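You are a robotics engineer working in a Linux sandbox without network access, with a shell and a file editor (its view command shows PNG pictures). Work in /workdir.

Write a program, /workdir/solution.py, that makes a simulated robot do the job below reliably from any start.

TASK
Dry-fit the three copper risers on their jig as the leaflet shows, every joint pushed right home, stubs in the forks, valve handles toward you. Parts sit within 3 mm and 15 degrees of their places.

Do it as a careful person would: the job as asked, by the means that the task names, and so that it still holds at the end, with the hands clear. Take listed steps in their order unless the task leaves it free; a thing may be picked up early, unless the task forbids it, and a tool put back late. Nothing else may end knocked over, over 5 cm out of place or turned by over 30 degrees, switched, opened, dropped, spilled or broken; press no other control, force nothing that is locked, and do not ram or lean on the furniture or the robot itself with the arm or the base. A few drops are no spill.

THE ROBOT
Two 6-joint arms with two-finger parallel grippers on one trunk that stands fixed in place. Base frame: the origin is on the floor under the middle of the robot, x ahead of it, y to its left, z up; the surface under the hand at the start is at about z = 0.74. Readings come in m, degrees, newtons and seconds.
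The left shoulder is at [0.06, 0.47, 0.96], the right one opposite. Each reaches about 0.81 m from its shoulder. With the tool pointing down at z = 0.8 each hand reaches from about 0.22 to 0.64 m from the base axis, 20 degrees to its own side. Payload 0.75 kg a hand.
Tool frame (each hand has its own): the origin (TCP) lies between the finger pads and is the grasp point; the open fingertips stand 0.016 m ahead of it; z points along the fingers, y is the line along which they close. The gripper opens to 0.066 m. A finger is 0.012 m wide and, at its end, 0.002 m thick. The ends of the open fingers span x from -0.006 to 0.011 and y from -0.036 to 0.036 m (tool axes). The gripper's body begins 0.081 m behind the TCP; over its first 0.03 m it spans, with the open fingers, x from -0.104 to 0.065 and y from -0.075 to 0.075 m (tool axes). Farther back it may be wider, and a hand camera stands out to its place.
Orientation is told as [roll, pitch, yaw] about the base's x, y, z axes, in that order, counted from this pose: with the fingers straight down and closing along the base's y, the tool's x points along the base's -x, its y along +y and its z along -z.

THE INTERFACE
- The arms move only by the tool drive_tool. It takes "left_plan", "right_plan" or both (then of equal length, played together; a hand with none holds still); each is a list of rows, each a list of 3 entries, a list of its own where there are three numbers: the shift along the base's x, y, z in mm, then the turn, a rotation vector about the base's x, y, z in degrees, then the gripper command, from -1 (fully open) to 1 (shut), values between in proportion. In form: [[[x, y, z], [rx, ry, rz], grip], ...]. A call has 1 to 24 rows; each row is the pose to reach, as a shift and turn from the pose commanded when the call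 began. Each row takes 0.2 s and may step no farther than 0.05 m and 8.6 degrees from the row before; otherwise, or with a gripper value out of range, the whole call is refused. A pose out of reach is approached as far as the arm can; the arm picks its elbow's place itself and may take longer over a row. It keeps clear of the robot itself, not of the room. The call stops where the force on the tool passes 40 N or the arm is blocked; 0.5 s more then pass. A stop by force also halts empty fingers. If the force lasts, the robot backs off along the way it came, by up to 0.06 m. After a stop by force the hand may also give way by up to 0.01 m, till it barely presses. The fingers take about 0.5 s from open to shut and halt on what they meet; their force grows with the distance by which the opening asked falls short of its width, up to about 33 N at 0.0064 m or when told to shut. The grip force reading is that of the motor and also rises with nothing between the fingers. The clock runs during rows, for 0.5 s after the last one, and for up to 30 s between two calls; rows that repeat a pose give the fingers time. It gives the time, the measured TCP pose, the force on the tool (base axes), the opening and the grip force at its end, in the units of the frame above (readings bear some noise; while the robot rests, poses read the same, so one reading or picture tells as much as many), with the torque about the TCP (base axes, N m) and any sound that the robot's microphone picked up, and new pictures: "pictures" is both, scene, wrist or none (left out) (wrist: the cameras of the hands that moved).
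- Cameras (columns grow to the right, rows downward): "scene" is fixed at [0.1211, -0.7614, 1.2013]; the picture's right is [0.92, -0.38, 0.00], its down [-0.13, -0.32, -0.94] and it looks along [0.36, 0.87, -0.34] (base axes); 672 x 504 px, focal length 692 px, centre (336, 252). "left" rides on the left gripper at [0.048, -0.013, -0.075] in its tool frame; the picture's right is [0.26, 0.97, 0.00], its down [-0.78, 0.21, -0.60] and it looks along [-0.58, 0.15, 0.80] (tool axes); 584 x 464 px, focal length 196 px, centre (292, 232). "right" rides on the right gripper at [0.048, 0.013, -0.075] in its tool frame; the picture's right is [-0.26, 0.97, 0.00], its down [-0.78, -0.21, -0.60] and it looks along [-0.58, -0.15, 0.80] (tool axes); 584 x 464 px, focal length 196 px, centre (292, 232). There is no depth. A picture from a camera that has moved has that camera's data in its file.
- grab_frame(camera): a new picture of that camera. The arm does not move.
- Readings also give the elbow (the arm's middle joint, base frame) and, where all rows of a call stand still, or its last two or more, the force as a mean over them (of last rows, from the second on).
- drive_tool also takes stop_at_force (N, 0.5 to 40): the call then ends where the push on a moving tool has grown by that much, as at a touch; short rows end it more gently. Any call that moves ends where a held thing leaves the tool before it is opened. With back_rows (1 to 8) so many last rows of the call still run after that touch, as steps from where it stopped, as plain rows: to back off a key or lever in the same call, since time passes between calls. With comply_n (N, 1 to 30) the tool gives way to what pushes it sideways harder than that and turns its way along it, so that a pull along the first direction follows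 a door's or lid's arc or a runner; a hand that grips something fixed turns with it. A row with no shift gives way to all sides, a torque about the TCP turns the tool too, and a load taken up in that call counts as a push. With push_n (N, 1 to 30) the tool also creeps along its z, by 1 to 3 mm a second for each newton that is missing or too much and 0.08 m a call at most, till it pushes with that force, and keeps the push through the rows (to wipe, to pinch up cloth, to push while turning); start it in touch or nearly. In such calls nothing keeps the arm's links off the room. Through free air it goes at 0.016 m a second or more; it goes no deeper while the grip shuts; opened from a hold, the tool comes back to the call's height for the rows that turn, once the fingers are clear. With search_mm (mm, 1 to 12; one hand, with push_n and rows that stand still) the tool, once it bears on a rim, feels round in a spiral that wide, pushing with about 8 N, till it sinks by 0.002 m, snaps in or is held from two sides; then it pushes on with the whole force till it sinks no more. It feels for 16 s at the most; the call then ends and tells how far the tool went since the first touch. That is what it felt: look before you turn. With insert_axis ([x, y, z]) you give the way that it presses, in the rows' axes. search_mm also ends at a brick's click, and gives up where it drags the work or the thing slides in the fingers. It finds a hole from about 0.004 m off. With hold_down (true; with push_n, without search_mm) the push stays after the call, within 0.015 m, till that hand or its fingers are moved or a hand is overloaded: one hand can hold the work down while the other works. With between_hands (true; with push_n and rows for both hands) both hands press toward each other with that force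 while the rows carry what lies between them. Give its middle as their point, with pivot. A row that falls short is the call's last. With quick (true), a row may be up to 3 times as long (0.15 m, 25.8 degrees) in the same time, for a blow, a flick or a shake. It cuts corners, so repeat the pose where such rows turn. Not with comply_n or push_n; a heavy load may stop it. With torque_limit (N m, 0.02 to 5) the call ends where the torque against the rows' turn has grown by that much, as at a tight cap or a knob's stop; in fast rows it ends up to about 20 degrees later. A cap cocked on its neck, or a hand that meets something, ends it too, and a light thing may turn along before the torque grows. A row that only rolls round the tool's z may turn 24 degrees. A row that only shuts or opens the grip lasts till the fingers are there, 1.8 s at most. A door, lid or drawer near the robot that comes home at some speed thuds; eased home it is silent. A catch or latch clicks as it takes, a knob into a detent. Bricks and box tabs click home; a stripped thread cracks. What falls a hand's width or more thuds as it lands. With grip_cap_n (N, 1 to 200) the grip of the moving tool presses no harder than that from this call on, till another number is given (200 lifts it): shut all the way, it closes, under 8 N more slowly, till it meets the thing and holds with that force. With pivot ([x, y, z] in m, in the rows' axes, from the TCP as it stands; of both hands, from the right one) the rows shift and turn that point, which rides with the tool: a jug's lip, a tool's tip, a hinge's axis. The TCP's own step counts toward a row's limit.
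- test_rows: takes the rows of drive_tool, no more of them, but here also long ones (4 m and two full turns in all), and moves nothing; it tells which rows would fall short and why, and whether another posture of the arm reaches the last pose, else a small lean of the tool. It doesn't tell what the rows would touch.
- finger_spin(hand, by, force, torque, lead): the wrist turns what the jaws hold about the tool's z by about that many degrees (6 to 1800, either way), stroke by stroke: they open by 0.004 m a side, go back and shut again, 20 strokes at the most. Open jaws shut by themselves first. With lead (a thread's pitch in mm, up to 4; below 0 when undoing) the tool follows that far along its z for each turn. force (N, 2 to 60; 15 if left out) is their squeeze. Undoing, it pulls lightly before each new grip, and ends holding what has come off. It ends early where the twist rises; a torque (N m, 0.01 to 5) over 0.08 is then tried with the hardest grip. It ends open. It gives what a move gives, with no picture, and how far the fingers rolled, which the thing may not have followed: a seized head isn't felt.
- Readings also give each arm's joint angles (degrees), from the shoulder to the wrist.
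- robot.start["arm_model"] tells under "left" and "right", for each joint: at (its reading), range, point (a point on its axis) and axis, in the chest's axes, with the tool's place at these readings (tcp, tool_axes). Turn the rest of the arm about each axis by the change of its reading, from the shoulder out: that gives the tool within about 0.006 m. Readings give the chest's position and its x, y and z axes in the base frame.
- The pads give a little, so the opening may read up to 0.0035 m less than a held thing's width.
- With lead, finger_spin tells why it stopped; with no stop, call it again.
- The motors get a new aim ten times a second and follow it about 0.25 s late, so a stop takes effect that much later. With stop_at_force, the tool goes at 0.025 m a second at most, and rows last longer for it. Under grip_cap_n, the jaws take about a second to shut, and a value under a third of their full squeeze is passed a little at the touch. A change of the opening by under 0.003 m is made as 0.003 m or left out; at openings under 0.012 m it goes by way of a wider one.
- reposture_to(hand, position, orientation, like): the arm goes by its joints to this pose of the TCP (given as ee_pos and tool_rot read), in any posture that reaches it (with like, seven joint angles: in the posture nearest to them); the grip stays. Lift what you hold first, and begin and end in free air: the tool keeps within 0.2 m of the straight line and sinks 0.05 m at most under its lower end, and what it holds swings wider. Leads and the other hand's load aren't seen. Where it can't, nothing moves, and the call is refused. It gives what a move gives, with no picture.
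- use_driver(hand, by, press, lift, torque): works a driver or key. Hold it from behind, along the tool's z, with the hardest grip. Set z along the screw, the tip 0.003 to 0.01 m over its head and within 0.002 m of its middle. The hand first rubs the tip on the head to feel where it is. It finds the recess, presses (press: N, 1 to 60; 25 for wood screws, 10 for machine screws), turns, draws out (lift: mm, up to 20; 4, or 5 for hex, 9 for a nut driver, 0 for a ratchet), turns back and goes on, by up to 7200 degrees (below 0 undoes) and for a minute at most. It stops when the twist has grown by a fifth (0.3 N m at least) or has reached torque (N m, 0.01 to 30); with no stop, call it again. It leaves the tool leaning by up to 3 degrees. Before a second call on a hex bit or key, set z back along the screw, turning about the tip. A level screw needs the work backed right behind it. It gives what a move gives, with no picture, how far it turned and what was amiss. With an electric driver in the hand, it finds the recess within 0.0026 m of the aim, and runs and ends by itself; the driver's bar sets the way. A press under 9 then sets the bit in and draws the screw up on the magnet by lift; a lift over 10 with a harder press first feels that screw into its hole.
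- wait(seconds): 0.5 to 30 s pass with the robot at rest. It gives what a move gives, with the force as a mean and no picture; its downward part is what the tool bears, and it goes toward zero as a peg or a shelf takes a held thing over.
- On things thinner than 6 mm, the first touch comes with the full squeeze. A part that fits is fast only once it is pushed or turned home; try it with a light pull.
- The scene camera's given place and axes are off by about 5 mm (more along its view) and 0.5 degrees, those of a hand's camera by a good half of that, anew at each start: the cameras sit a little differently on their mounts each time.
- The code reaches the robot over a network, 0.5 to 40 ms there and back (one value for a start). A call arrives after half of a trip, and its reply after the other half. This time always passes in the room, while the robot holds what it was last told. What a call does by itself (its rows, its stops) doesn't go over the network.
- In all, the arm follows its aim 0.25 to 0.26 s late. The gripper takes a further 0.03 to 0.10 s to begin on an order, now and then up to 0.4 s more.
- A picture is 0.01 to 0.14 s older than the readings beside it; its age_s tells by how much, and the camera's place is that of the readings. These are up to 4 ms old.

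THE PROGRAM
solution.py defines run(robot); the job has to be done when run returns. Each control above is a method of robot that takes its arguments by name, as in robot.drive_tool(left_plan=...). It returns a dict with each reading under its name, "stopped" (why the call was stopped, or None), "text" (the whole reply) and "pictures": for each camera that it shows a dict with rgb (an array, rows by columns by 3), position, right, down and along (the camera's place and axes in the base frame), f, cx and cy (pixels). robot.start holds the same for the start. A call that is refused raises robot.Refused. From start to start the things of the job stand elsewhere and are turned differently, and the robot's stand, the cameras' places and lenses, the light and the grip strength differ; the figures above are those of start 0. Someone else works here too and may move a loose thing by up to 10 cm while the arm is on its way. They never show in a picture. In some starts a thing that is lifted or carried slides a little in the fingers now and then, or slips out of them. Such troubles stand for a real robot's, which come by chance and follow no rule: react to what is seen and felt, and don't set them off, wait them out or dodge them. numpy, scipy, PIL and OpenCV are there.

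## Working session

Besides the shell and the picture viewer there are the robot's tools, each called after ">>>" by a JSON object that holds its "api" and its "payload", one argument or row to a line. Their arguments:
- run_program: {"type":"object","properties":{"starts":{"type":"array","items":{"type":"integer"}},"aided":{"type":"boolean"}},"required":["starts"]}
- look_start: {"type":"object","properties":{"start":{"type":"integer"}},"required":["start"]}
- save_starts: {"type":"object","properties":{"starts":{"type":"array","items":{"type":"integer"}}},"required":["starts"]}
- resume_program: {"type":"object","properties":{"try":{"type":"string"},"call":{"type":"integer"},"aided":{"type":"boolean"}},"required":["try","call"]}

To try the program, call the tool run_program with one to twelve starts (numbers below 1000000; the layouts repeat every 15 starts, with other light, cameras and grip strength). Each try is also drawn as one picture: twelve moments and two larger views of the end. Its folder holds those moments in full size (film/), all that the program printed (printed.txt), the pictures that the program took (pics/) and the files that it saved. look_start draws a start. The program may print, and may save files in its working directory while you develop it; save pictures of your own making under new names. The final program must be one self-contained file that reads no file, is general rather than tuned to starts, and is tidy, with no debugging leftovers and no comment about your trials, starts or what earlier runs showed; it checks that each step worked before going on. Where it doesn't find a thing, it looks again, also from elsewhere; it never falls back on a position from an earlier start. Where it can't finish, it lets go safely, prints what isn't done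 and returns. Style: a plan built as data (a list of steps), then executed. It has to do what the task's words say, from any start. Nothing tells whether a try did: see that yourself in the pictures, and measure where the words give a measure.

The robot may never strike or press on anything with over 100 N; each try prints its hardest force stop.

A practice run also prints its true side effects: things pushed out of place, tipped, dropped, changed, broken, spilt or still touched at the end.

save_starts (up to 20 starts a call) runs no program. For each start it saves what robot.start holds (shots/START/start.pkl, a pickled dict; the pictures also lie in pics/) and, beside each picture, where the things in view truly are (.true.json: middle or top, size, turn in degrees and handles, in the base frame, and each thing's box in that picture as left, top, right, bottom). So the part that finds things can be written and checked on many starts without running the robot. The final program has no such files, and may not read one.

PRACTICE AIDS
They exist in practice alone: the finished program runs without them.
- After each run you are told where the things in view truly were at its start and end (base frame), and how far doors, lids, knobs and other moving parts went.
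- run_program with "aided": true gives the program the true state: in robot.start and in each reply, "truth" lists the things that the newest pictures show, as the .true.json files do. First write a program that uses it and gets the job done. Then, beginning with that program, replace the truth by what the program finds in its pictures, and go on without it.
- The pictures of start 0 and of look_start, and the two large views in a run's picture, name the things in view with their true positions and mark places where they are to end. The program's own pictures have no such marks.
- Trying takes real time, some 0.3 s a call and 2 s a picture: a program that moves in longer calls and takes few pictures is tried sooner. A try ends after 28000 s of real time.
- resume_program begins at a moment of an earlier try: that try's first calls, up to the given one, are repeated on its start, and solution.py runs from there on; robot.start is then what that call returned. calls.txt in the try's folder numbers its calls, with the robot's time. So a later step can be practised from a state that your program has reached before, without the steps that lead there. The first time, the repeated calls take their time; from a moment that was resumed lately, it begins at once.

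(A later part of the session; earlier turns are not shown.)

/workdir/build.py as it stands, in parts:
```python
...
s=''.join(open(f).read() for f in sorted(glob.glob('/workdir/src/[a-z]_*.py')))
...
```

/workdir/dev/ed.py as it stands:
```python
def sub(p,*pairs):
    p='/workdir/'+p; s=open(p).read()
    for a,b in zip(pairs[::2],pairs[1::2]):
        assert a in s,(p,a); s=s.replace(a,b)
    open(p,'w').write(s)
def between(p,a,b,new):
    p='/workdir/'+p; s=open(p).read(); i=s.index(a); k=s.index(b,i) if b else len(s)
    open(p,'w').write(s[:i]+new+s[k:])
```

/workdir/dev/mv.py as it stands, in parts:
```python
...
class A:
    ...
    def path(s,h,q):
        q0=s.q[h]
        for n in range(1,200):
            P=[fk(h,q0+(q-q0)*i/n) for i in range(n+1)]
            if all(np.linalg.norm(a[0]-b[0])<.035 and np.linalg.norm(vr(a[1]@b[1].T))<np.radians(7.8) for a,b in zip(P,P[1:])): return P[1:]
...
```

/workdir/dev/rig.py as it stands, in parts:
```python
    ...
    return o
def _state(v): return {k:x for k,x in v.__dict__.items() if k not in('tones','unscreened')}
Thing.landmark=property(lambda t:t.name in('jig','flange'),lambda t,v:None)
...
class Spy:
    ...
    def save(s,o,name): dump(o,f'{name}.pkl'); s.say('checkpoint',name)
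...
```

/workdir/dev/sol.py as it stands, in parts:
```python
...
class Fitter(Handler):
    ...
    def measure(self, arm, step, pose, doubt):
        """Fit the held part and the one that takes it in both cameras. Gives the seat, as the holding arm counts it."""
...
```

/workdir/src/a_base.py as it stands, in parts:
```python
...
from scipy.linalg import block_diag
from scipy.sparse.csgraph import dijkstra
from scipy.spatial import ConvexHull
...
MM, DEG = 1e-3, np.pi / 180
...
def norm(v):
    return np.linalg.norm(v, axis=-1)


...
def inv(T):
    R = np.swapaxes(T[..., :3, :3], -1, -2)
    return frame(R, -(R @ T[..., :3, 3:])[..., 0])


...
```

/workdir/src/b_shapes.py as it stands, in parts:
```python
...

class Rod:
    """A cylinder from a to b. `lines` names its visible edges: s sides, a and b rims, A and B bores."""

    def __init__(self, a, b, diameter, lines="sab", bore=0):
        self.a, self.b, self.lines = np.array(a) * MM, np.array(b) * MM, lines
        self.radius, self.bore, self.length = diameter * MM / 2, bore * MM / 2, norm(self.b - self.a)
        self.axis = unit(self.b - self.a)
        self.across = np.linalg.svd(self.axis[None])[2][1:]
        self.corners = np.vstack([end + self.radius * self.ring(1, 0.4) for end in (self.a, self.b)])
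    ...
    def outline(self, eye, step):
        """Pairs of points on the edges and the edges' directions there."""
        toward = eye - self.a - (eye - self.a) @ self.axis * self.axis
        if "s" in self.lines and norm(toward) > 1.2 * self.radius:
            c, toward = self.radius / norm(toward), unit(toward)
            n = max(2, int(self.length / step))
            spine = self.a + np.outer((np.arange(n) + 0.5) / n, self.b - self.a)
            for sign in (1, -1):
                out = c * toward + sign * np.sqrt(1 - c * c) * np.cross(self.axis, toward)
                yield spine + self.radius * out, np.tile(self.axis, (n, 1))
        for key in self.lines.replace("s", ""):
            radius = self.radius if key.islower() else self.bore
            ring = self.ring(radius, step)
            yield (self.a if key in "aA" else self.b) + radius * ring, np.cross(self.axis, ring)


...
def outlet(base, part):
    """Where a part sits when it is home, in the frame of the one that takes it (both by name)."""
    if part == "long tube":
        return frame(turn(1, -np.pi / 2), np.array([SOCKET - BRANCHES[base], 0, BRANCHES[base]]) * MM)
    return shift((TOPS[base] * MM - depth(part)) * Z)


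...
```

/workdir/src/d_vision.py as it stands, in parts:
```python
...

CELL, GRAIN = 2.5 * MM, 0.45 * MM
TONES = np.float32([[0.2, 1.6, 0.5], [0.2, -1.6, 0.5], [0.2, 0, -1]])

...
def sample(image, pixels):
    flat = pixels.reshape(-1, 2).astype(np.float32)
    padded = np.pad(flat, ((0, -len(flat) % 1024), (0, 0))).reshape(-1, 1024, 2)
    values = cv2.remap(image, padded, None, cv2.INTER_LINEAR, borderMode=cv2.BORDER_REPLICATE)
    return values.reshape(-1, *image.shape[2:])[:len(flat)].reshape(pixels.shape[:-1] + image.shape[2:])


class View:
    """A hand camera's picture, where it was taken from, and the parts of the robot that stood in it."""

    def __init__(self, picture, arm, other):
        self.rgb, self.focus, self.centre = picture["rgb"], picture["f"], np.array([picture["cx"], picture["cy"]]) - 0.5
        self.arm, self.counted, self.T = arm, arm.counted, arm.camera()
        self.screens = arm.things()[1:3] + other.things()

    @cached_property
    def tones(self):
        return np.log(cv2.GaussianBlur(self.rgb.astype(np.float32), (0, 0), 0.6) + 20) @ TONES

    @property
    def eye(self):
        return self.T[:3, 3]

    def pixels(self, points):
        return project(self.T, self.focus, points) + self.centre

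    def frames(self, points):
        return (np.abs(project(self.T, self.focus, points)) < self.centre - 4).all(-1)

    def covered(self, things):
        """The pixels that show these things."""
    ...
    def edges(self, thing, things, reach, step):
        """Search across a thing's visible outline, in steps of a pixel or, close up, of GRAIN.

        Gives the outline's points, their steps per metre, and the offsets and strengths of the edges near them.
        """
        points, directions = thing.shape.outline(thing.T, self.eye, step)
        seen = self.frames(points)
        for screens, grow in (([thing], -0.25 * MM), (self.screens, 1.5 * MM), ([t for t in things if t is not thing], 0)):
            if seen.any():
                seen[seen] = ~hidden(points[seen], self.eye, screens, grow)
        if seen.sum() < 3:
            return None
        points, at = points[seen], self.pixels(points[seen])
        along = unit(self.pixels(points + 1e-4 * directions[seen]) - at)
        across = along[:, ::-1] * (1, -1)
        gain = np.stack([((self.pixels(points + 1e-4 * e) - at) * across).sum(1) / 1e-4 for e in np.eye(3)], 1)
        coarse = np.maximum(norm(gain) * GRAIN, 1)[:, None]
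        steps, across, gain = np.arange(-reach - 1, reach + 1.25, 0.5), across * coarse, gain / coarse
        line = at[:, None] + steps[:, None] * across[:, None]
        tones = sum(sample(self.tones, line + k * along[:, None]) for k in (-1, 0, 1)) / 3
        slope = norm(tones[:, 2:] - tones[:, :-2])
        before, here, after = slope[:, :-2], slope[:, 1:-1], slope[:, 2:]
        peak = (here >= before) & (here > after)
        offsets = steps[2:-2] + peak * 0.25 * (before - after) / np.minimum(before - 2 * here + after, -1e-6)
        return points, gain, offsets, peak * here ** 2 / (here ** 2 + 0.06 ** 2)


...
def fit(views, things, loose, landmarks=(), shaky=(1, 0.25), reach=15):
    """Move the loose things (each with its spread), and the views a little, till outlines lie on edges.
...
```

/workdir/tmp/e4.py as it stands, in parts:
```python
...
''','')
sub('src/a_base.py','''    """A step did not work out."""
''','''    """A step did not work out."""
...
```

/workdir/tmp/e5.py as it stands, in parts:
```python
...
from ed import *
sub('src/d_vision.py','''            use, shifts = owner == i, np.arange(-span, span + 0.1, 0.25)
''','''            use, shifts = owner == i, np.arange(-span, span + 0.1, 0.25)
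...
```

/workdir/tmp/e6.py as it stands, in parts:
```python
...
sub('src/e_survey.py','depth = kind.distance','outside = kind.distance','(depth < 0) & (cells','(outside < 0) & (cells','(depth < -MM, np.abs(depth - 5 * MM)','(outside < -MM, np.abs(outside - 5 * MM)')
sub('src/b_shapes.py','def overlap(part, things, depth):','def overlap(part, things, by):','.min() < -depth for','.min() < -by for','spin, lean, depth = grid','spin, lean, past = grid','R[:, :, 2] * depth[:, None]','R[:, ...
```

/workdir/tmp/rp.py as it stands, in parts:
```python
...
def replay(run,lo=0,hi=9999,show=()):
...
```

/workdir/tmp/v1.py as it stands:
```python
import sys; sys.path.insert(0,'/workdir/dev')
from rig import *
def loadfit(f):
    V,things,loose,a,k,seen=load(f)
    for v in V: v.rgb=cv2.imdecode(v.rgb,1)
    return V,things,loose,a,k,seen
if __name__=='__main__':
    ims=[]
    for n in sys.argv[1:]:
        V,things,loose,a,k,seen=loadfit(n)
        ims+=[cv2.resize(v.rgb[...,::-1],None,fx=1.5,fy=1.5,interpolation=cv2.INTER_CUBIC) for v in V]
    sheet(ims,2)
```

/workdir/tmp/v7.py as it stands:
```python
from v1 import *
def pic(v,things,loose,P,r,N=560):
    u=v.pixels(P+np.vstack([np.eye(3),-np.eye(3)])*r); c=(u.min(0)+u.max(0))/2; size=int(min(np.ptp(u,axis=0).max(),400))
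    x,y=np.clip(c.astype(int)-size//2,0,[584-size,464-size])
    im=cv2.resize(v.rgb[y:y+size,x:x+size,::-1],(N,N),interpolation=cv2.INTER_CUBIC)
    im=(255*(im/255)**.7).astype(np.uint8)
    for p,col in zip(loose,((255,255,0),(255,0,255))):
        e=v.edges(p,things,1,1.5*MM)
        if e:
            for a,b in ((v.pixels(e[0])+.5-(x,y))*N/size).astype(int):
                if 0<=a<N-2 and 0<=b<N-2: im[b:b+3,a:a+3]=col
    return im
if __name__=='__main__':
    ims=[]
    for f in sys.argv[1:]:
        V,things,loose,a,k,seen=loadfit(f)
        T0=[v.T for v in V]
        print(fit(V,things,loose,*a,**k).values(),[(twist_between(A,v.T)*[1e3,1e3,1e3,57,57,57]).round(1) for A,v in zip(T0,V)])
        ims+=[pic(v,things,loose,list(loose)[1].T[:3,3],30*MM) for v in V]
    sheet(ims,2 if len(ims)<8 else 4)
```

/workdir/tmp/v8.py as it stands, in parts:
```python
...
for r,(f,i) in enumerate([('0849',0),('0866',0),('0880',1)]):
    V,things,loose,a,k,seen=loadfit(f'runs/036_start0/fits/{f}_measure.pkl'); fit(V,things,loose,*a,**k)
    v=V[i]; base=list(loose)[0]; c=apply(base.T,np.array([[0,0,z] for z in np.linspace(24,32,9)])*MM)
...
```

View /workdir/tmp/m.png

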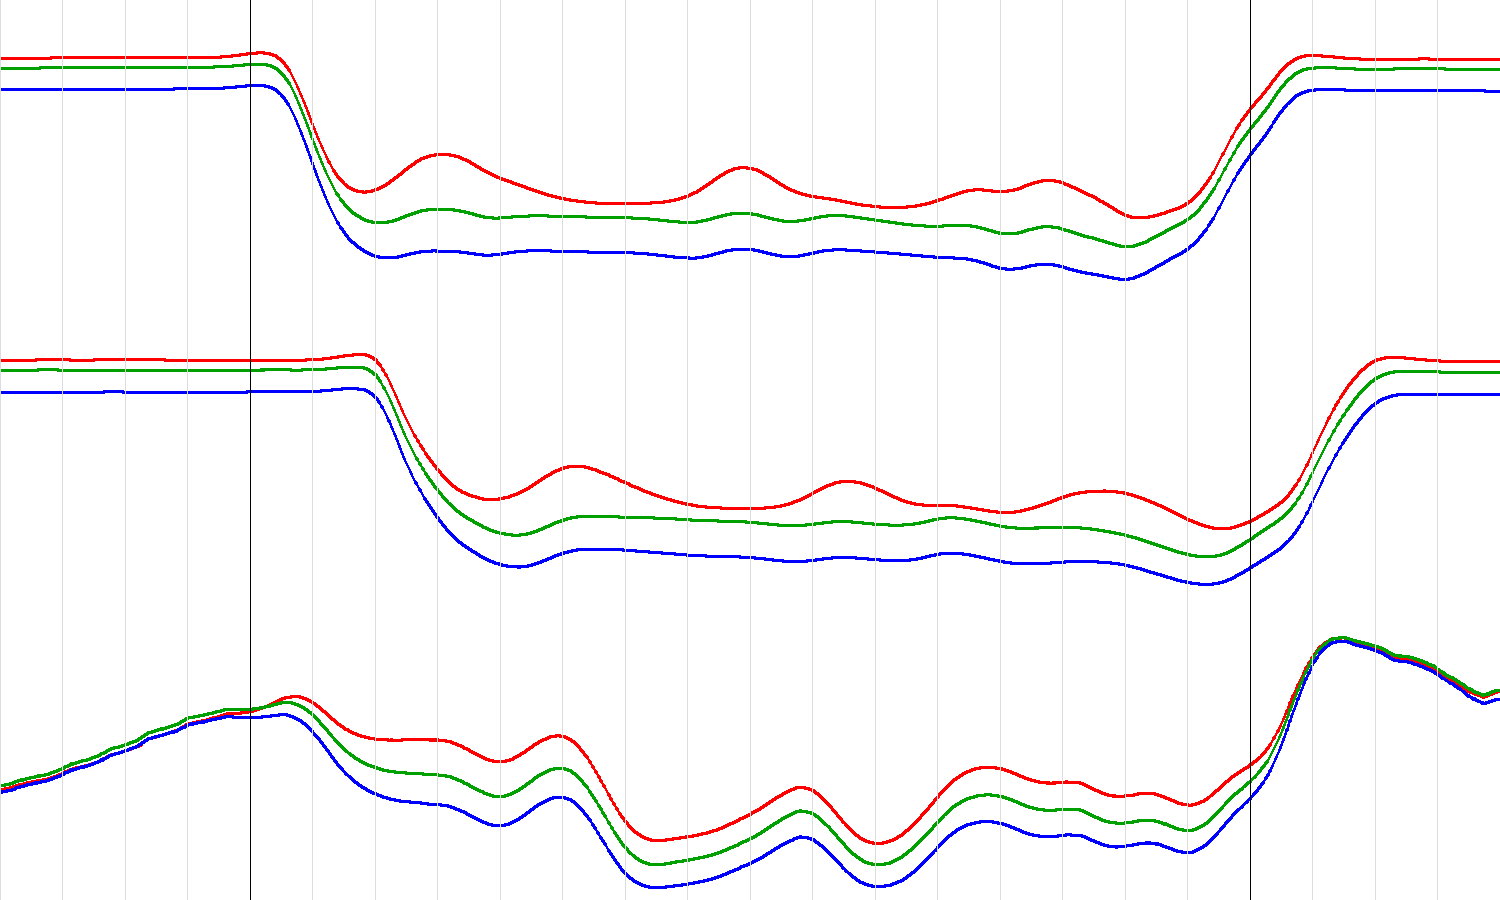

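```bash
cd /workdir; cat > tmp/e1.py <<'E'
import sys; sys.path.insert(0,'/workdir/dev')
from ed import *
sub('src/d_vision.py','''        tones = sum(sample(self.tones, line + k * along[:, None]) for k in (-1, 0, 1)) / 3
        slope = norm(tones[:, 2:] - tones[:, :-2])
''','''        if LINEAR:
            colours = sum(sample(self.colours, line + k * along[:, None]) for k in (-1, 0, 1)) / 3
            usual = uniform_filter1d(colours, LINEAR, 1, mode="nearest")[:, 1:-1]
            slope = norm((colours[:, 2:] - colours[:, :-2]) / usual @ TONES)
        else:
            tones = sum(sample(self.tones, line + k * along[:, None]) for k in (-1, 0, 1)) / 3
            slope = norm(tones[:, 2:] - tones[:, :-2])
''','''    @cached_property
    def tones(self):
        return np.log(cv2.GaussianBlur(self.rgb.astype(np.float32), (0, 0), 0.6) + 20) @ TONES
''','''    @cached_property
    def colours(self):
        return cv2.GaussianBlur(self.rgb.astype(np.float32), (0, 0), 0.6) + 20

    @cached_property
    def tones(self):
        return np.log(self.colours) @ TONES
''','CELL, GRAIN = 2.5 * MM, 0.45 * MM','CELL, GRAIN = 2.5 * MM, 0.45 * MM\nLINEAR, GLINT = 17, 0.3 * MM')
sub('src/a_base.py','from scipy.sparse','from scipy.ndimage import uniform_filter1d\nfrom scipy.sparse')
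sub('src/b_shapes.py','yield spine + self.radius * out,','yield spine + (self.radius - GLINT * (self.radius < 9 * MM)) * out,')
sub('dev/rig.py',"not in('tones','unscreened')","not in('tones','unscreened','colours')")
E
python3 tmp/e1.py; python3 build.py; cat > tmp/v9.py <<'E'
from v1 import *
import glob
files=sorted(glob.glob('runs/03[34]_start0/fits/*measure.pkl'))
def relpose(loose):
    base,part=list(loose)
    seat=base.T@outlet(base.name,part.name)
    return (inv(seat)@part.T)[:3,3]/MM
print(len(files))
import pickle
for lin,gl in eval(sys.argv[1]):
    sol.LINEAR,sol.GLINT=lin,gl*MM; R=[]
    for f in files:
        V,things,loose,a,k,seen=loadfit(f)
        sh=fit(V,things,loose,*a,**k); R.append([*relpose(loose),*sh.values()])
    R=np.array(R); e=R[:,2]<6; s=norm(R[e,:2])
    print(lin,gl,'share',R[:,3:].mean(0).round(3),'entered',e.sum(),'aside mean',s.mean().round(2),'sorted',np.sort(s).round(1),flush=True)
    np.save(f'tmp/R_{lin}_{gl}.npy',R)
E
(OMP_NUM_THREADS=1 python3 tmp/v9.py '[(0,0),(0,.3),(0,.5)]' > tmp/a.txt &); OMP_NUM_THREADS=1 python3 tmp/v9.py '[(17,0),(17,.2),(17,.4)]'; sleep 2; cat tmp/a.txt
```

```text
59
17 0 share [0.64 0.7 ] entered 17 aside mean 0.38 sorted [0.  0.1 0.1 0.1 0.2 0.2 0.3 0.4 0.4 0.4 0.5 0.5 0.6 0.6 0.6 0.6 0.8]
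17 0.2 share [0.64 0.69] entered 17 aside mean 0.52 sorted [0.1 0.2 0.3 0.3 0.5 0.5 0.5 0.5 0.5 0.5 0.5 0.6 0.6 0.6 0.8 0.9 1. ]
17 0.4 share [0.52 0.69] entered 17 aside mean 1.15 sorted [0.3 0.4 0.5 0.7 0.7 0.9 0.9 1.  1.1 1.2 1.3 1.3 1.4 1.5 1.5 2.4 2.5]
59
0 0 share [0.62 0.65] entered 17 aside mean 0.64 sorted [0.2 0.3 0.4 0.4 0.4 0.5 0.5 0.6 0.6 0.6 0.7 0.7 0.7 0.8 0.9 1.3 1.3]
0 0.3 share [0.51 0.64] entered 17 aside mean 1.35 sorted [0.3 0.3 0.4 0.5 0.5 0.6 0.8 0.9 1.4 1.6 1.7 1.9 2.  2.4 2.5 2.6 2.8]
0 0.5 share [0.51 0.64] entered 17 aside mean 1.37 sorted [0.3 0.3 0.4 0.5 0.5 0.8 0.9 1.  1.4 1.4 1.6 1.9 2.  2.4 2.5 2.6 2.8]
```

```bash
cd /workdir; cat > tmp/v10.py <<'E'
from rp import *
sol.LINEAR,sol.GLINT=int(sys.argv[1]),float(sys.argv[2])*MM
replay('036_start0',845,999)
E
(OMP_NUM_THREADS=1 python3 tmp/v10.py 17 0 > tmp/a.txt &); OMP_NUM_THREADS=1 python3 tmp/v10.py 17 0.2 > tmp/b.txt; sleep 3; paste <(cut -c1-70 tmp/a.txt) <(cut -c1-70 tmp/b.txt)
```

```text
Step(part='blue valve', riser='cold', base='short tube')	Step(part='blue valve', riser='cold', base='short tube')
849 [-2.5  1.8 28.8] 0.60(0.47/122 0.82/91) 0.53(0.55/185 0.54/90)  bi	849 [-2.6  1.8 28.7] 0.67(0.55/113 0.83/91) 0.53(0.56/184 0.55/90)  bi
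852 [-5.7  0.8 13.7] 0.71(0.53/40 0.82/90) 0.68(0.76/192 0.52/90)  bia	852 [-5.9  0.5 13.7] 0.73(0.50/39 0.86/90) 0.69(0.75/193 0.53/90)  bia
861 [-6.3 -0.5 12.9] 0.67(0.26/30 0.82/91) 0.77(0.75/199 0.88/75)  bia	861 [-6.4 -0.6 12.9] 0.74(0.45/30 0.87/102) 0.77(0.74/201 0.88/77)  bi
866 [-4.8 -0.2 17.5] 0.69(0.58/65 0.81/100) 0.75(0.77/202 0.78/86)  bi	866 [-4.8 -0.5 17.4] 0.73(0.55/63 0.87/101) 0.76(0.78/206 0.78/85)  bi
876 [-4.6 -1.3 12.9] 0.66(0.44/45 0.76/78) 0.78(0.75/204 0.91/71)  bia	876 [-4.7 -1.1 12.9] 0.73(0.43/40 0.88/102) 0.78(0.75/204 0.91/80)  bi
880 [-4.4 -0.4 14.9] 0.59(0.38/50 0.73/62) 0.74(0.77/195 0.72/79)  bia	880 [-4.3 -0.1 15.2] 0.63(0.49/43 0.74/77) 0.75(0.77/194 0.74/79)  bia
887 [-6.3 -1.9 13.2] 0.58(0.55/32 0.76/58) 0.76(0.77/196 0.77/73)  bia	887 [-6.3 -2.  13.1] 0.59(0.57/32 0.79/59) 0.75(0.77/196 0.79/74)  bia
890 [-6.1 -1.  14.6] 0.65(0.50/34 0.79/59) 0.75(0.78/192 0.72/76)  bia	890 [-6.3 -1.3 14.6] 0.69(0.56/33 0.84/59) 0.75(0.78/193 0.73/76)  bia
899 [-2.8 -0.4 12.9] 0.62(0.51/46 0.78/59) 0.73(0.75/192 0.70/77)  bia	899 [-2.9 -0.5 13. ] 0.64(0.50/34 0.80/60) 0.73(0.75/193 0.72/78)  bia
905 [-3.7 -0.8 15.5] 0.53(0.46/48 0.68/46) 0.69(0.76/202 0.67/186)  bi	905 [-3.8 -1.1 15.5] 0.59(0.55/50 0.69/48) 0.70(0.77/206 0.69/184)  bi
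914 [-7.3 -0.5 12. ] 0.51(0.44/30 0.64/55) 0.74(0.75/205 0.76/175)  bi	914 [-7.2 -0.8 12.3] 0.57(0.47/30 0.66/56) 0.75(0.76/205 0.79/174)  bi
918 [-7.7 -0.7 15. ] 0.56(0.43/39 0.64/59) 0.78(0.76/203 0.82/163)  bi	918 [-7.1 -1.2 15.9] 0.55(0.51/35 0.68/62) 0.77(0.77/206 0.82/162)  bi
925 [-5.5 -2.4 11.9] 0.40(0.33/33 0.48/47) 0.75(0.76/204 0.78/180)  bi	925 [-5.6 -3.1 12.6] 0.38(0.34/52 0.44/56) 0.74(0.76/207 0.77/177)  bi
934 [-5.1 -1.9 10.8] 0.56(0.42/31 0.65/46) 0.76(0.75/202 0.79/182)  bi	934 [-3.6 -1.9 11.6] 0.49(0.57/32 0.43/41) 0.76(0.75/204 0.80/183)  bi
938 [-5.3 -0.7 13.2] 0.54(0.40/33 0.71/51) 0.78(0.76/195 0.88/89)  bia	938 [-5.6 -0.6 14.1] 0.61(0.60/34 0.73/52) 0.78(0.76/200 0.87/87)  bia
948 [-3.7  0.6 11.5] 0.56(0.43/30 0.78/37) 0.80(0.74/196 0.89/135)  bi	948 [-3.8  0.8 11.4] 0.65(0.58/31 0.76/39) 0.80(0.76/197 0.90/135)  bi
951 [-4.2  1.2 13.7] 0.59(0.40/32 0.77/42) 0.79(0.75/203 0.91/115)  bi	951 [-4.3  1.6 13.5] 0.65(0.63/32 0.76/43) 0.78(0.75/204 0.90/115)  bi
954 [-3.2 -1.1 16. ] 0.63(0.55/54 0.82/41) 0.80(0.76/206 0.91/102)  bi	954 [-3.3 -1.2 16.5] 0.65(0.62/60 0.82/43) 0.80(0.76/206 0.91/102)  bi
961 [-0.7 -2.5  6. ] 0.30(0.20/45 0.54/31) 0.80(0.76/203 0.86/175)  bi	961 None 0.26(0.10/36 0.47/29) 0.80(0.76/205 0.85/175)  bias [0.7 0.4 
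966 [-0.7 -0.9  0.1] 0.48(0.40/33 0.57/20) 0.77(0.76/205 0.82/175)  bi	966 [-0.6  0.1 -0.3] 0.53(0.65/30 0.61/19) 0.76(0.75/204 0.82/175)  bi
972 [ 1.  -3.3 16.6] 0.61(0.51/71 0.75/72) 0.75(0.74/194 0.82/44)  bia	972 [ 1.2 -3.3 16.6] 0.66(0.59/67 0.73/71) 0.75(0.74/192 0.81/44)  bia
976 [-1.4 -1.1  6.2] 0.54(0.21/25 0.75/15) 0.76(0.78/195 0.89/8)  bias	976 [-0.5  0.2  6.6] 0.51(0.45/25 0.66/15) 0.76(0.78/194 0.90/8)  bias
979 [-0.9 -1.1 15.4] 0.56(0.44/54 0.80/57) 0.77(0.77/192 0.84/45)  bia	979 [-0.9 -1.3 15.1] 0.60(0.47/55 0.79/56) 0.76(0.76/191 0.84/45)  bia
987 [ 0.8 -3.2 12.8] 0.43(0.39/48 0.47/35) 0.74(0.76/190 0.76/30)  bia	987 [ 1.  -3.1 12.1] 0.45(0.39/41 0.51/32) 0.74(0.76/184 0.79/31)  bia
991 [-4.  -1.1 14.1] 0.49(0.19/32 0.77/37) 0.74(0.76/191 0.80/41)  bia	991 [-3.5 -1.2 13.4] 0.57(0.40/34 0.81/37) 0.75(0.75/190 0.81/41)  bia
998 [-1.8 -2.  11.5] 0.61(0.54/33 0.77/31) 0.74(0.76/192 0.78/26)  bia	998 [-1.  -1.4 11.5] 0.53(0.38/33 0.79/32) 0.74(0.76/192 0.80/26)  bia
```

```bash
cd /workdir; cat > tmp/e1.py <<'E'
import sys; sys.path.insert(0,'/workdir/dev')
from ed import *
between('src/d_vision.py','        if LINEAR:','        before, here','''        colours = sum(sample(self.colours, line + k * along[:, None]) for k in (-1, 0, 1)) / 3
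        slope = norm((colours[:, 2:] - colours[:, :-2]) / uniform_filter1d(colours, 17, 1, mode="nearest")[:, 1:-1] @ TONES)
''')
sub('src/d_vision.py','\nLINEAR, GLINT = 17, 0.3 * MM','')
sub('src/b_shapes.py','(self.radius - GLINT * (self.radius < 9 * MM))','(self.radius - GLINT)','''class Rod:''','''GLINT = 0.2 * MM  # polished sides mirror what lies behind them, and so look this much thinner


class Rod:''')
E
python3 tmp/e1.py; python3 build.py; cat src/e_survey.py; cat tmp/t8.py; cat dev/ghost.py tmp/p2.py
```

```text
# ---------------------------------------------------------------- calibrating the arms

def match_features(views):
    """Features seen twice: the numbers of the two views, and the rays in their cameras' axes."""
    sift, found = cv2.SIFT_create(2500, contrastThreshold=0.02, enable_precise_upscale=True), []
    for view in views:
        grey = cv2.cvtColor(view.rgb, cv2.COLOR_RGB2GRAY)
        dark = cv2.morphologyEx((grey < 0.45 * np.median(grey)).astype(np.uint8), cv2.MORPH_OPEN, np.ones((9, 9)))
        keys, marks = sift.detectAndCompute(grey, 1 - cv2.dilate(dark, np.ones((11, 11))))
        rays = np.c_[(np.array([key.pt for key in keys]) - view.centre) / view.focus, np.ones(len(keys))]
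        found.append((unit(rays), np.sqrt(marks / marks.sum(1, keepdims=True))))
    pairs, rays = [], []
    for (a, (rays_a, marks_a)), (b, (rays_b, marks_b)) in itertools.combinations(enumerate(found), 2):
        alike, rows = marks_a @ marks_b.T, np.arange(len(marks_a))
        best = alike.argmax(1)
        first, mutual = alike[rows, best], alike.argmax(0)[best] == rows
        alike[rows, best] = 0
        sure = mutual & (1 - first < 0.5 * (1 - alike.max(1)))
        pairs.append(np.tile((a, b), (sure.sum(), 1)))
        rays.append(np.stack([rays_a[sure], rays_b[best[sure]]], 1))
    return np.vstack(pairs), np.vstack(rays)


def calibrate(arms, views):
    """Find the joints' offsets and the cameras' mounts that make matching rays meet. Gives the points where they do."""
    pairs, rays = match_features(views)
    scale = np.tile([2 * DEG] * 6 + [3 * MM] * 3 + [0.3 * DEG] * 3, 2)

    def cast(state):
        for arm, values in zip(arms, (state * scale).reshape(2, 12)):
            arm.offset, arm.mount = values[:6], values[6:]
        for view in views:
            view.T = view.arm.camera(view.counted + view.arm.offset)
        T = np.array([view.T for view in views])[pairs]
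        return T[..., :3, 3], np.einsum("nkij,nkj->nki", T[..., :3, :3], rays)

    def misses(state):
        eyes, ways = cast(state)
        normals = np.cross(unit(eyes[:, 1] - eyes[:, 0])[:, None], ways)
        return (normals[:, 0] * ways[:, 1]).sum(1) / norm(norm(normals))

    state, crowd = np.zeros(24), np.bincount(pairs @ (len(views), 1))[pairs @ (len(views), 1)]
    for blur in np.geomspace(3 * DEG, 0.1 * DEG, 14):
        miss = misses(state)
        J = np.stack([(misses(state + 1e-3 * e) - miss) / 1e-3 for e in np.eye(24)], 1)
        weighted = J.T / ((blur ** 2 + miss ** 2) ** 2 / blur ** 2 * (1 + crowd / 30))
        state -= np.linalg.solve(weighted @ J + np.eye(24), weighted @ miss + state)
    sound = np.abs(misses(state)) < 0.15 * DEG
    if sound.sum() < 500:
        raise Trouble("too few features match between the pictures")
    eyes, ways = (a[sound] for a in cast(state))
    normal = np.cross(ways[:, 0], ways[:, 1])
    far = (np.cross(eyes[:, 1] - eyes[:, 0], ways[:, 1]) * normal).sum(1) / (normal * normal).sum(1)
    return (eyes[:, 0] + far[:, None] * ways[:, 0])[(norm(normal) > 0.2) & (far > 0.05)]


# ---------------------------------------------------------------- finding the furniture

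def find_jig(views):
    """The jig's frame: first by its red, blue and green labels, then by its outline."""
    chart, size = shift((0.3, -0.4, BENCH_HEIGHT + BOARD * MM)), (200, 320)
    x, y, yaw = grid(np.arange(size[0]), np.arange(size[1]), np.arange(-20, 21, 4) * DEG)
    seen, score = sum(view.from_above(view.unscreened, chart, size) for view in views), 1
    for riser, tone, sign, least in (("hot", 1, 1, 0.8), ("cold", 2, -1, 0.25), ("return", 1, -1, 0.5)):
        share = sum(view.from_above((sign * view.tones[..., tone] > least) * view.unscreened, chart, size) for view in views)
        share = cv2.blur(share / (seen + 2), (19, 5)) - cv2.blur(share / (seen + 2), (31, 17))
        label = np.c_[y, x] + (turn(2, yaw) @ (-68, RISERS[riser], 0))[:, 1::-1] * MM / CELL
        score = score * sample(share, label).clip(0)
    best = score.argmax()
    jig = Thing("jig", JIG, chart @ frame(turn(2, yaw[best]), (x[best] * CELL, y[best] * CELL, 0)))
    for doubt in (4, 2):
        share = fit(views, [jig], {jig: spread(np.eye(3), doubt, doubt / 8 * np.array([1, 1, 3]))}, shaky=(0.3, 0.08))[jig]
    if share < 0.4:
        raise Trouble("the jig is not to be seen")
    return jig.T


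def wedge(foot, ys):
    """The room taken by a leaflet that leans back from a line on the bench."""
    return Hull([(foot + x, y, z) for x, z in ((0, -BOARD), (300, -BOARD), (300, 270), (166, 270)) for y in ys], False)


NEIGHBOURS += [Shape(wedge(102, (314, 800))), Shape(wedge(73, (-800, -280)))]
LEAFLET = Shape(wedge(-2, (-228, 228)))


def find_leaflet(points, jig):
    """The frame of the leaflet's foot, from the printed features behind the jig."""
    points = apply(inv(jig), points)
    points = points[(points[:, 0] > 0.04) & (np.abs(points[:, 1]) < 0.28) & (np.abs(points[:, 2] - 0.12) < 0.12)]
    points = points[::len(points) // 800 + 1]
    yaw, foot = grid(np.arange(-25, 25, 0.5) * DEG, np.arange(0.02, 0.3, 2 * MM))
    ahead = np.c_[np.cos(yaw), np.sin(yaw)] @ points[:, :2].T - (points[:, 2] + BOARD * MM) * np.tan(30 * DEG)
    near = np.abs(ahead - foot[:, None]) < 4 * MM
    best = near.sum(1).argmax()
    middle = np.percentile(points[near[best]] @ turn(2, yaw[best])[:, 1], (2, 98)).mean()
    return jig @ frame(turn(2, yaw[best])) @ shift((foot[best], middle, 0))


# ---------------------------------------------------------------- finding the parts

SIZE, LAYER, LAYERS = (204, 284), 6 * MM, 17


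def opaque(things):
    """The things whose shapes are true enough to tell what they hide."""
    return [thing for thing in things if thing.shape in (JIG, RACK, FLANGE, *KINDS.values())]


def on_bench(part, mm):
    """The spread of a part that rests on the bench."""
    return spread(np.eye(3), (mm, mm, 0.8), (0.5, 0.5, 0.1 if part.shape.spins_freely(part.T) else 6), part.middle - part.T[:3, 3])


class Chart:
    """How solid the space over the bench is: what shows as mat or wood from most sides is empty."""

    def __init__(self, views, jig):
        self.views, self.holes, self.T = views, jig @ RACK_HOLES, jig @ shift(np.array([-308, -320, -BOARD]) * MM)
        woods = [Thing("", Shape(shape.solids[0]), jig) for shape in (CRADLE, JIG, RACK)]
        tops = [wood.shape.solids[0].corners[:, 2].max() + BOARD * MM for wood in woods]
        empty, seen = np.zeros((2, LAYERS, *SIZE), np.float32)
        for view in views:
            masks, redness = [view.covered([wood]) for wood in woods], view.tones[..., 1] * view.unscreened
            mat = view.like_most(redness < -0.15, 0.12, 0.27)
            wood = view.like_most((redness > 0.15) & np.any(masks, 0), 0.06, 0.15)
            grounds = list(itertools.accumulate([mat] + [wood * mask for mask in masks], np.maximum))
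            for k, z in enumerate((np.arange(LAYERS) + 0.6) * LAYER):
                empty[k] += view.from_above(grounds[np.searchsorted(tops, z)], self.T @ shift(z * Z), SIZE)
                seen[k] += view.from_above(view.unscreened, self.T @ shift(z * Z), SIZE)
        self.solid = np.pad((np.exp(-5 * empty / (seen + 1)) - 0.4) * (seen > 1.5), ((0, 5), (0, 0), (0, 0)))

    def cells(self, thing, margin):
        """The cells within a margin of a thing."""
        corners = apply(inv(self.T) @ thing.T, np.vstack([s.corners for s in thing.shape.solids])) / (CELL, CELL, LAYER)
        x, y, k = grid(*[np.arange(max(int(low) - 2, 0), min(int(high) + 3, size))
                         for low, high, size in zip(corners.min(0), corners.max(0), (*SIZE, LAYERS))])
        inside = thing.shape.distance(apply(inv(thing.T) @ self.T, np.c_[x, y, k + 0.6] * (CELL, CELL, LAYER))) < margin
        return k[inside], x[inside], y[inside]

    def lacks(self, part):
        values = self.solid[self.cells(part, -1.5 * MM)]
        return len(values) > 0 and values.mean() < -0.25

    def explain(self, things):
        """Leave out what is known, and list the spots where something else stands on a floor."""
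        taken = np.zeros(self.solid.shape, bool)
        for thing in things:
            taken[self.cells(thing, 1.5 * MM)] = True
        self.unknown, floor = self.solid * ~taken, np.minimum(taken.argmin(0), 6)
        spots = np.take_along_axis(self.unknown, floor[None] + 1, 0)[0] > 0
        self.spots = np.c_[np.argwhere(spots), floor[spots]]

    def guesses(self, kind, rest, highest, count, tried):
        """The poses in which a resting part stands out best from its surroundings, with that contrast."""
        cells = np.stack(grid(np.arange(-24, 25), np.arange(-24, 25), np.arange(15)), 1)
        points = (cells + 0.6 * Z) * (CELL, CELL, LAYER)
        outside = kind.distance(apply(inv(rest), points))
        anchor = shift(-points[(outside < 0) & (cells[:, 2] == 1)].mean(0) * (1, 1, 0))
        core, shell = (RNG.permutation(points[mask])[:150] for mask in (outside < -MM, np.abs(outside - 5 * MM) < 2 * MM))
        weights = np.float32(np.r_[np.full(len(core), 1 / len(core)), np.full(len(shell), -1 / len(shell))])
        turns = frame(turn(2, np.arange(0, 1 if kind.spins_freely(rest) else 360, 8) * DEG)) @ anchor
        spots, strides = self.spots[self.spots[:, 2] <= highest], np.array([SIZE[1], 1, SIZE[0] * SIZE[1]])
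        steps = [np.rint(apply(T, np.vstack([core, shell])) / (CELL, CELL, LAYER) - 0.6 * Z).astype(int) for T in turns]
        scores = np.array([self.unknown.take((spots @ strides)[:, None] + step @ strides, mode="wrap") @ weights for step in steps])
        poses, scores = self.T @ shift(spots * (CELL, CELL, LAYER)) @ turns[scores.argmax(0)] @ rest, scores.max(0)
        middles = placed(poses, kind.middle)
        for middle in tried:
            scores[norm(middles - middle) < 6 * MM] = 0
        while count and scores.max(initial=0) > 0.05:
            best, count = scores.argmax(), count - 1
            tried.append(middles[best])
            yield poses[best], scores[best]
            scores[norm(middles - middles[best]) < (15 if kind.round else 8) * MM] = 0

    def outlined(self, part, things):
        """Fit a resting part in the views that show it best. Gives the share of its outline that was found."""
        points = apply(part.T, part.shape.skin[::len(part.shape.skin) // 12])
        views = sorted(self.views, key=lambda view: -np.mean(
            view.frames(points) & ~hidden(points, view.eye, view.screens[:2] + things)) ** 2 / norm(view.eye - part.middle))
        return fit(views[:6], things, {part: on_bench(part, 2.5)}, shaky=(0.4, 0.1), reach=8)[part]

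    def handle_colour(self, valve):
        points = apply(valve.T, valve.shape.solids[-1].surface(4 * MM))
        tones = np.vstack([sample(view.tones, view.pixels(points))[view.frames(points)] for view in self.views])
        return "red" if (tones[:, 1] > 0.9).sum() > (tones[:, 2] < -0.35).sum() else "blue"


def find_parts(chart, wanted, known, anyhow):
    """Look for parts by name: in their usual rests on the bench or in their holders, or else in any rest, on the jig too."""
    guesses, found, tried, screens = [], {}, {}, opaque(known)
    for effort in (3, 4, 6, 9):
        sure = [part for part, share in found.items() if share > 0.54]
        chart.explain(known + sure)
        for name in sorted(set(wanted)):
            kind, count = KINDS[name], wanted.count(name) - sum(part.name == name for part in sure)
            poses = [(hole, 0.7) for hole in chart.holes if name == "medium tube" and effort < 5]
            for i, rest in enumerate(kind.rests if anyhow else kind.rests[:name != "medium tube"]):
                if count:
                    poses += chart.guesses(kind, rest, 4 if anyhow else 1, count + effort, tried.setdefault((name, i), []))
            for pose, contrast in poses:
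                part = Thing(name, kind, pose)
                share = chart.outlined(part, screens + [other for other in found if not overlap(part, [other], 3 * MM)])
                solid = [thing for thing in known if thing.shape is not RACK or name != "medium tube"]
                if share > 0.42 + 0.08 * anyhow and not overlap(part, solid, 4 * MM):
                    if "valve" not in name or chart.handle_colour(part) in name:
                        guesses.append((share + 0.3 * contrast, part, share))
        found = {}
        for _, part, share in sorted(guesses, key=lambda guess: -guess[0]):
            if sum(other.name == part.name for other in found) < wanted.count(part.name) and not overlap(part, found, 3 * MM):
                found[part] = share
    return list(found)
import sys; sys.path.insert(0,'/workdir/dev')
from sv import *
ALL=['medium tube']*3+['tee']*2+['elbow']+['long tube']*3+['cap']*3+['short tube']*2+['red valve','blue valve']+['arrester']*2
for n in map(int,sys.argv[1:]):
    j,V,P,T=load(f'/workdir/tmp/sv{n}.pkl'); j.furnish(j.jig.T,P); t=time.time()
    F=find_parts(Chart(V,j.jig.T),ALL,j.fixtures,False); truth=truth_parts(T); out=[]
    for p in truth: p.T=j.D@p.T
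    for p in F:
        near=min(truth,key=lambda q:norm((q.middle-p.middle)[:2])); d=norm(near.middle-p.middle)/MM
        if near.name==p.name and d<12:
            truth.remove(near); a=min(norm(to_rotvec((near.T@L)[:3,:3]@p.T[:3,:3].T)) for L in p.shape.likenesses)/DEG
            if d>2.5 or (not p.shape.round and a>5): out.append(f'{p.name} off {d:.1f} {a:.0f}')
        else: out.append(f'+{p.name}{(apply(inv(j.jig.T),p.middle)/MM).round().astype(int).tolist()}')
        if not truth: truth=[Thing('',JIG,np.eye(4))]
    print(n,len(F),f'{time.time()-t:.0f}s',out,'missed',[p.name for p in truth if p.name])
    j.parts=F; dump(j,f'/workdir/tmp/w{n}.pkl')
from rig import *
def worldn(n):
    "a planner with the parts found in layout n"
    j0,V,P,T=load(f'/workdir/tmp/sv{n}.pkl'); w=load(f'/workdir/tmp/w{n}.pkl')
    j=Job.__new__(Job); j.arms=w.arms; j.left,j.right=w.arms; j.mounted={}; j.places={}; j.furnish(w.jig.T,P); j.loose=w.parts
    for a in j.arms: a.bias=np.eye(4); a.grasp=None; a.excess=np.zeros(6); a.__dict__.pop('friction',None)
    if n==1:
        k=KINDS['blue valve']; j.loose.append(Thing('blue valve',k,j.bench@frame(turn(2,1.),(-.264,.27,0))@k.rests[0]))
    return j
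def ghostly(j):
    j.rows=0; j.posts=[]
    def move(paths,pace=30*MM,free=True):
        for a,p in paths.items():
            j.rows+=len(a.schedule(np.atleast_2d(p),pace)[0])+2.5
            a.counted=np.atleast_2d(p)[-1]-a.offset; a.aim=a.counted-a.sag(a.counted)
            if a.held: a.held.T=a.pose()@a.grip
    def jaws(a,o): a.opening=o; a.width=o if o else j.w-.002
    grip=j.grip
    def g(arm,part,grasp,tool): j.w=part.shape.grasps.width[grasp]; grip(arm,part,grasp,tool); part.T=arm.pose()@arm.grip
    def join(arm,step,visit):
        t=time.process_time(); j.watch(arm,step,visit); o=j.other(arm); w=o.camera()[:3,3]-visit.pose[:3,3]; w0=arm.camera()[:3,3]-visit.pose[:3,3]
        print(f'      watch d{norm(w)/MM:.0f} axis{angle_between(w,visit.pose[:3,2])/DEG:.0f} own{angle_between(w,w0)/DEG:.0f} {time.process_time()-t:.1f}s')
        j.slide(arm,shift(visit.way[1])@visit.tool); j.slide(arm,visit.tool); j.posts.append((step,arm.name,arm.q,arm.grip,visit.pose)); print('      q',(arm.q/DEG).round())
    j.move=move; j.ease=lambda a:None; j.push=lambda a,T,*x:j.slide(a,T); j.set_jaws=jaws; j.look=lambda a:None; j.sights=lambda *a:True; j.grip=g; j.join=join; j.gauge=lambda *a:None
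    sol.fit=lambda *a,**k:None
    take=j.take
    def tk(part,m): print('    take',told(j,part,m),flush=True); take(part,m)
    j.take=tk
import sys; sys.path.insert(0,'/workdir/dev')
from ghost import *
for n in map(int,sys.argv[1:]):
    j=worldn(n); ghostly(j); print('LAYOUT',n,j.jig.T[:2,3]); t0=t=time.process_time()
    j.make_room(); print(f'  room {time.process_time()-t:.1f}s')
    for step in PLAN:
        for k in range(3):
            t=time.process_time()
            try: j.mount(step); print('  ',step.riser,step.part,f'{time.process_time()-t:.1f}s',flush=True); break
            except Trouble as e:
                print('  TROUBLE',step,e,traceback.format_exc().count('\n'),[f.name for f in traceback.extract_tb(e.__traceback__)],flush=True)
                for a in j.arms:
                    if a.held: a.held.T=j.bench@shift((-.2,0,0))@a.held.shape.rests[0]; a.held=None
                    a.counted=PARK-a.offset
    pickle.dump(j.posts,open(f'/workdir/tmp/posts{n}.pkl','wb')); print('DONE',n,f'cpu {time.process_time()-t0:.0f} sim {j.rows*.2:.0f}')
```

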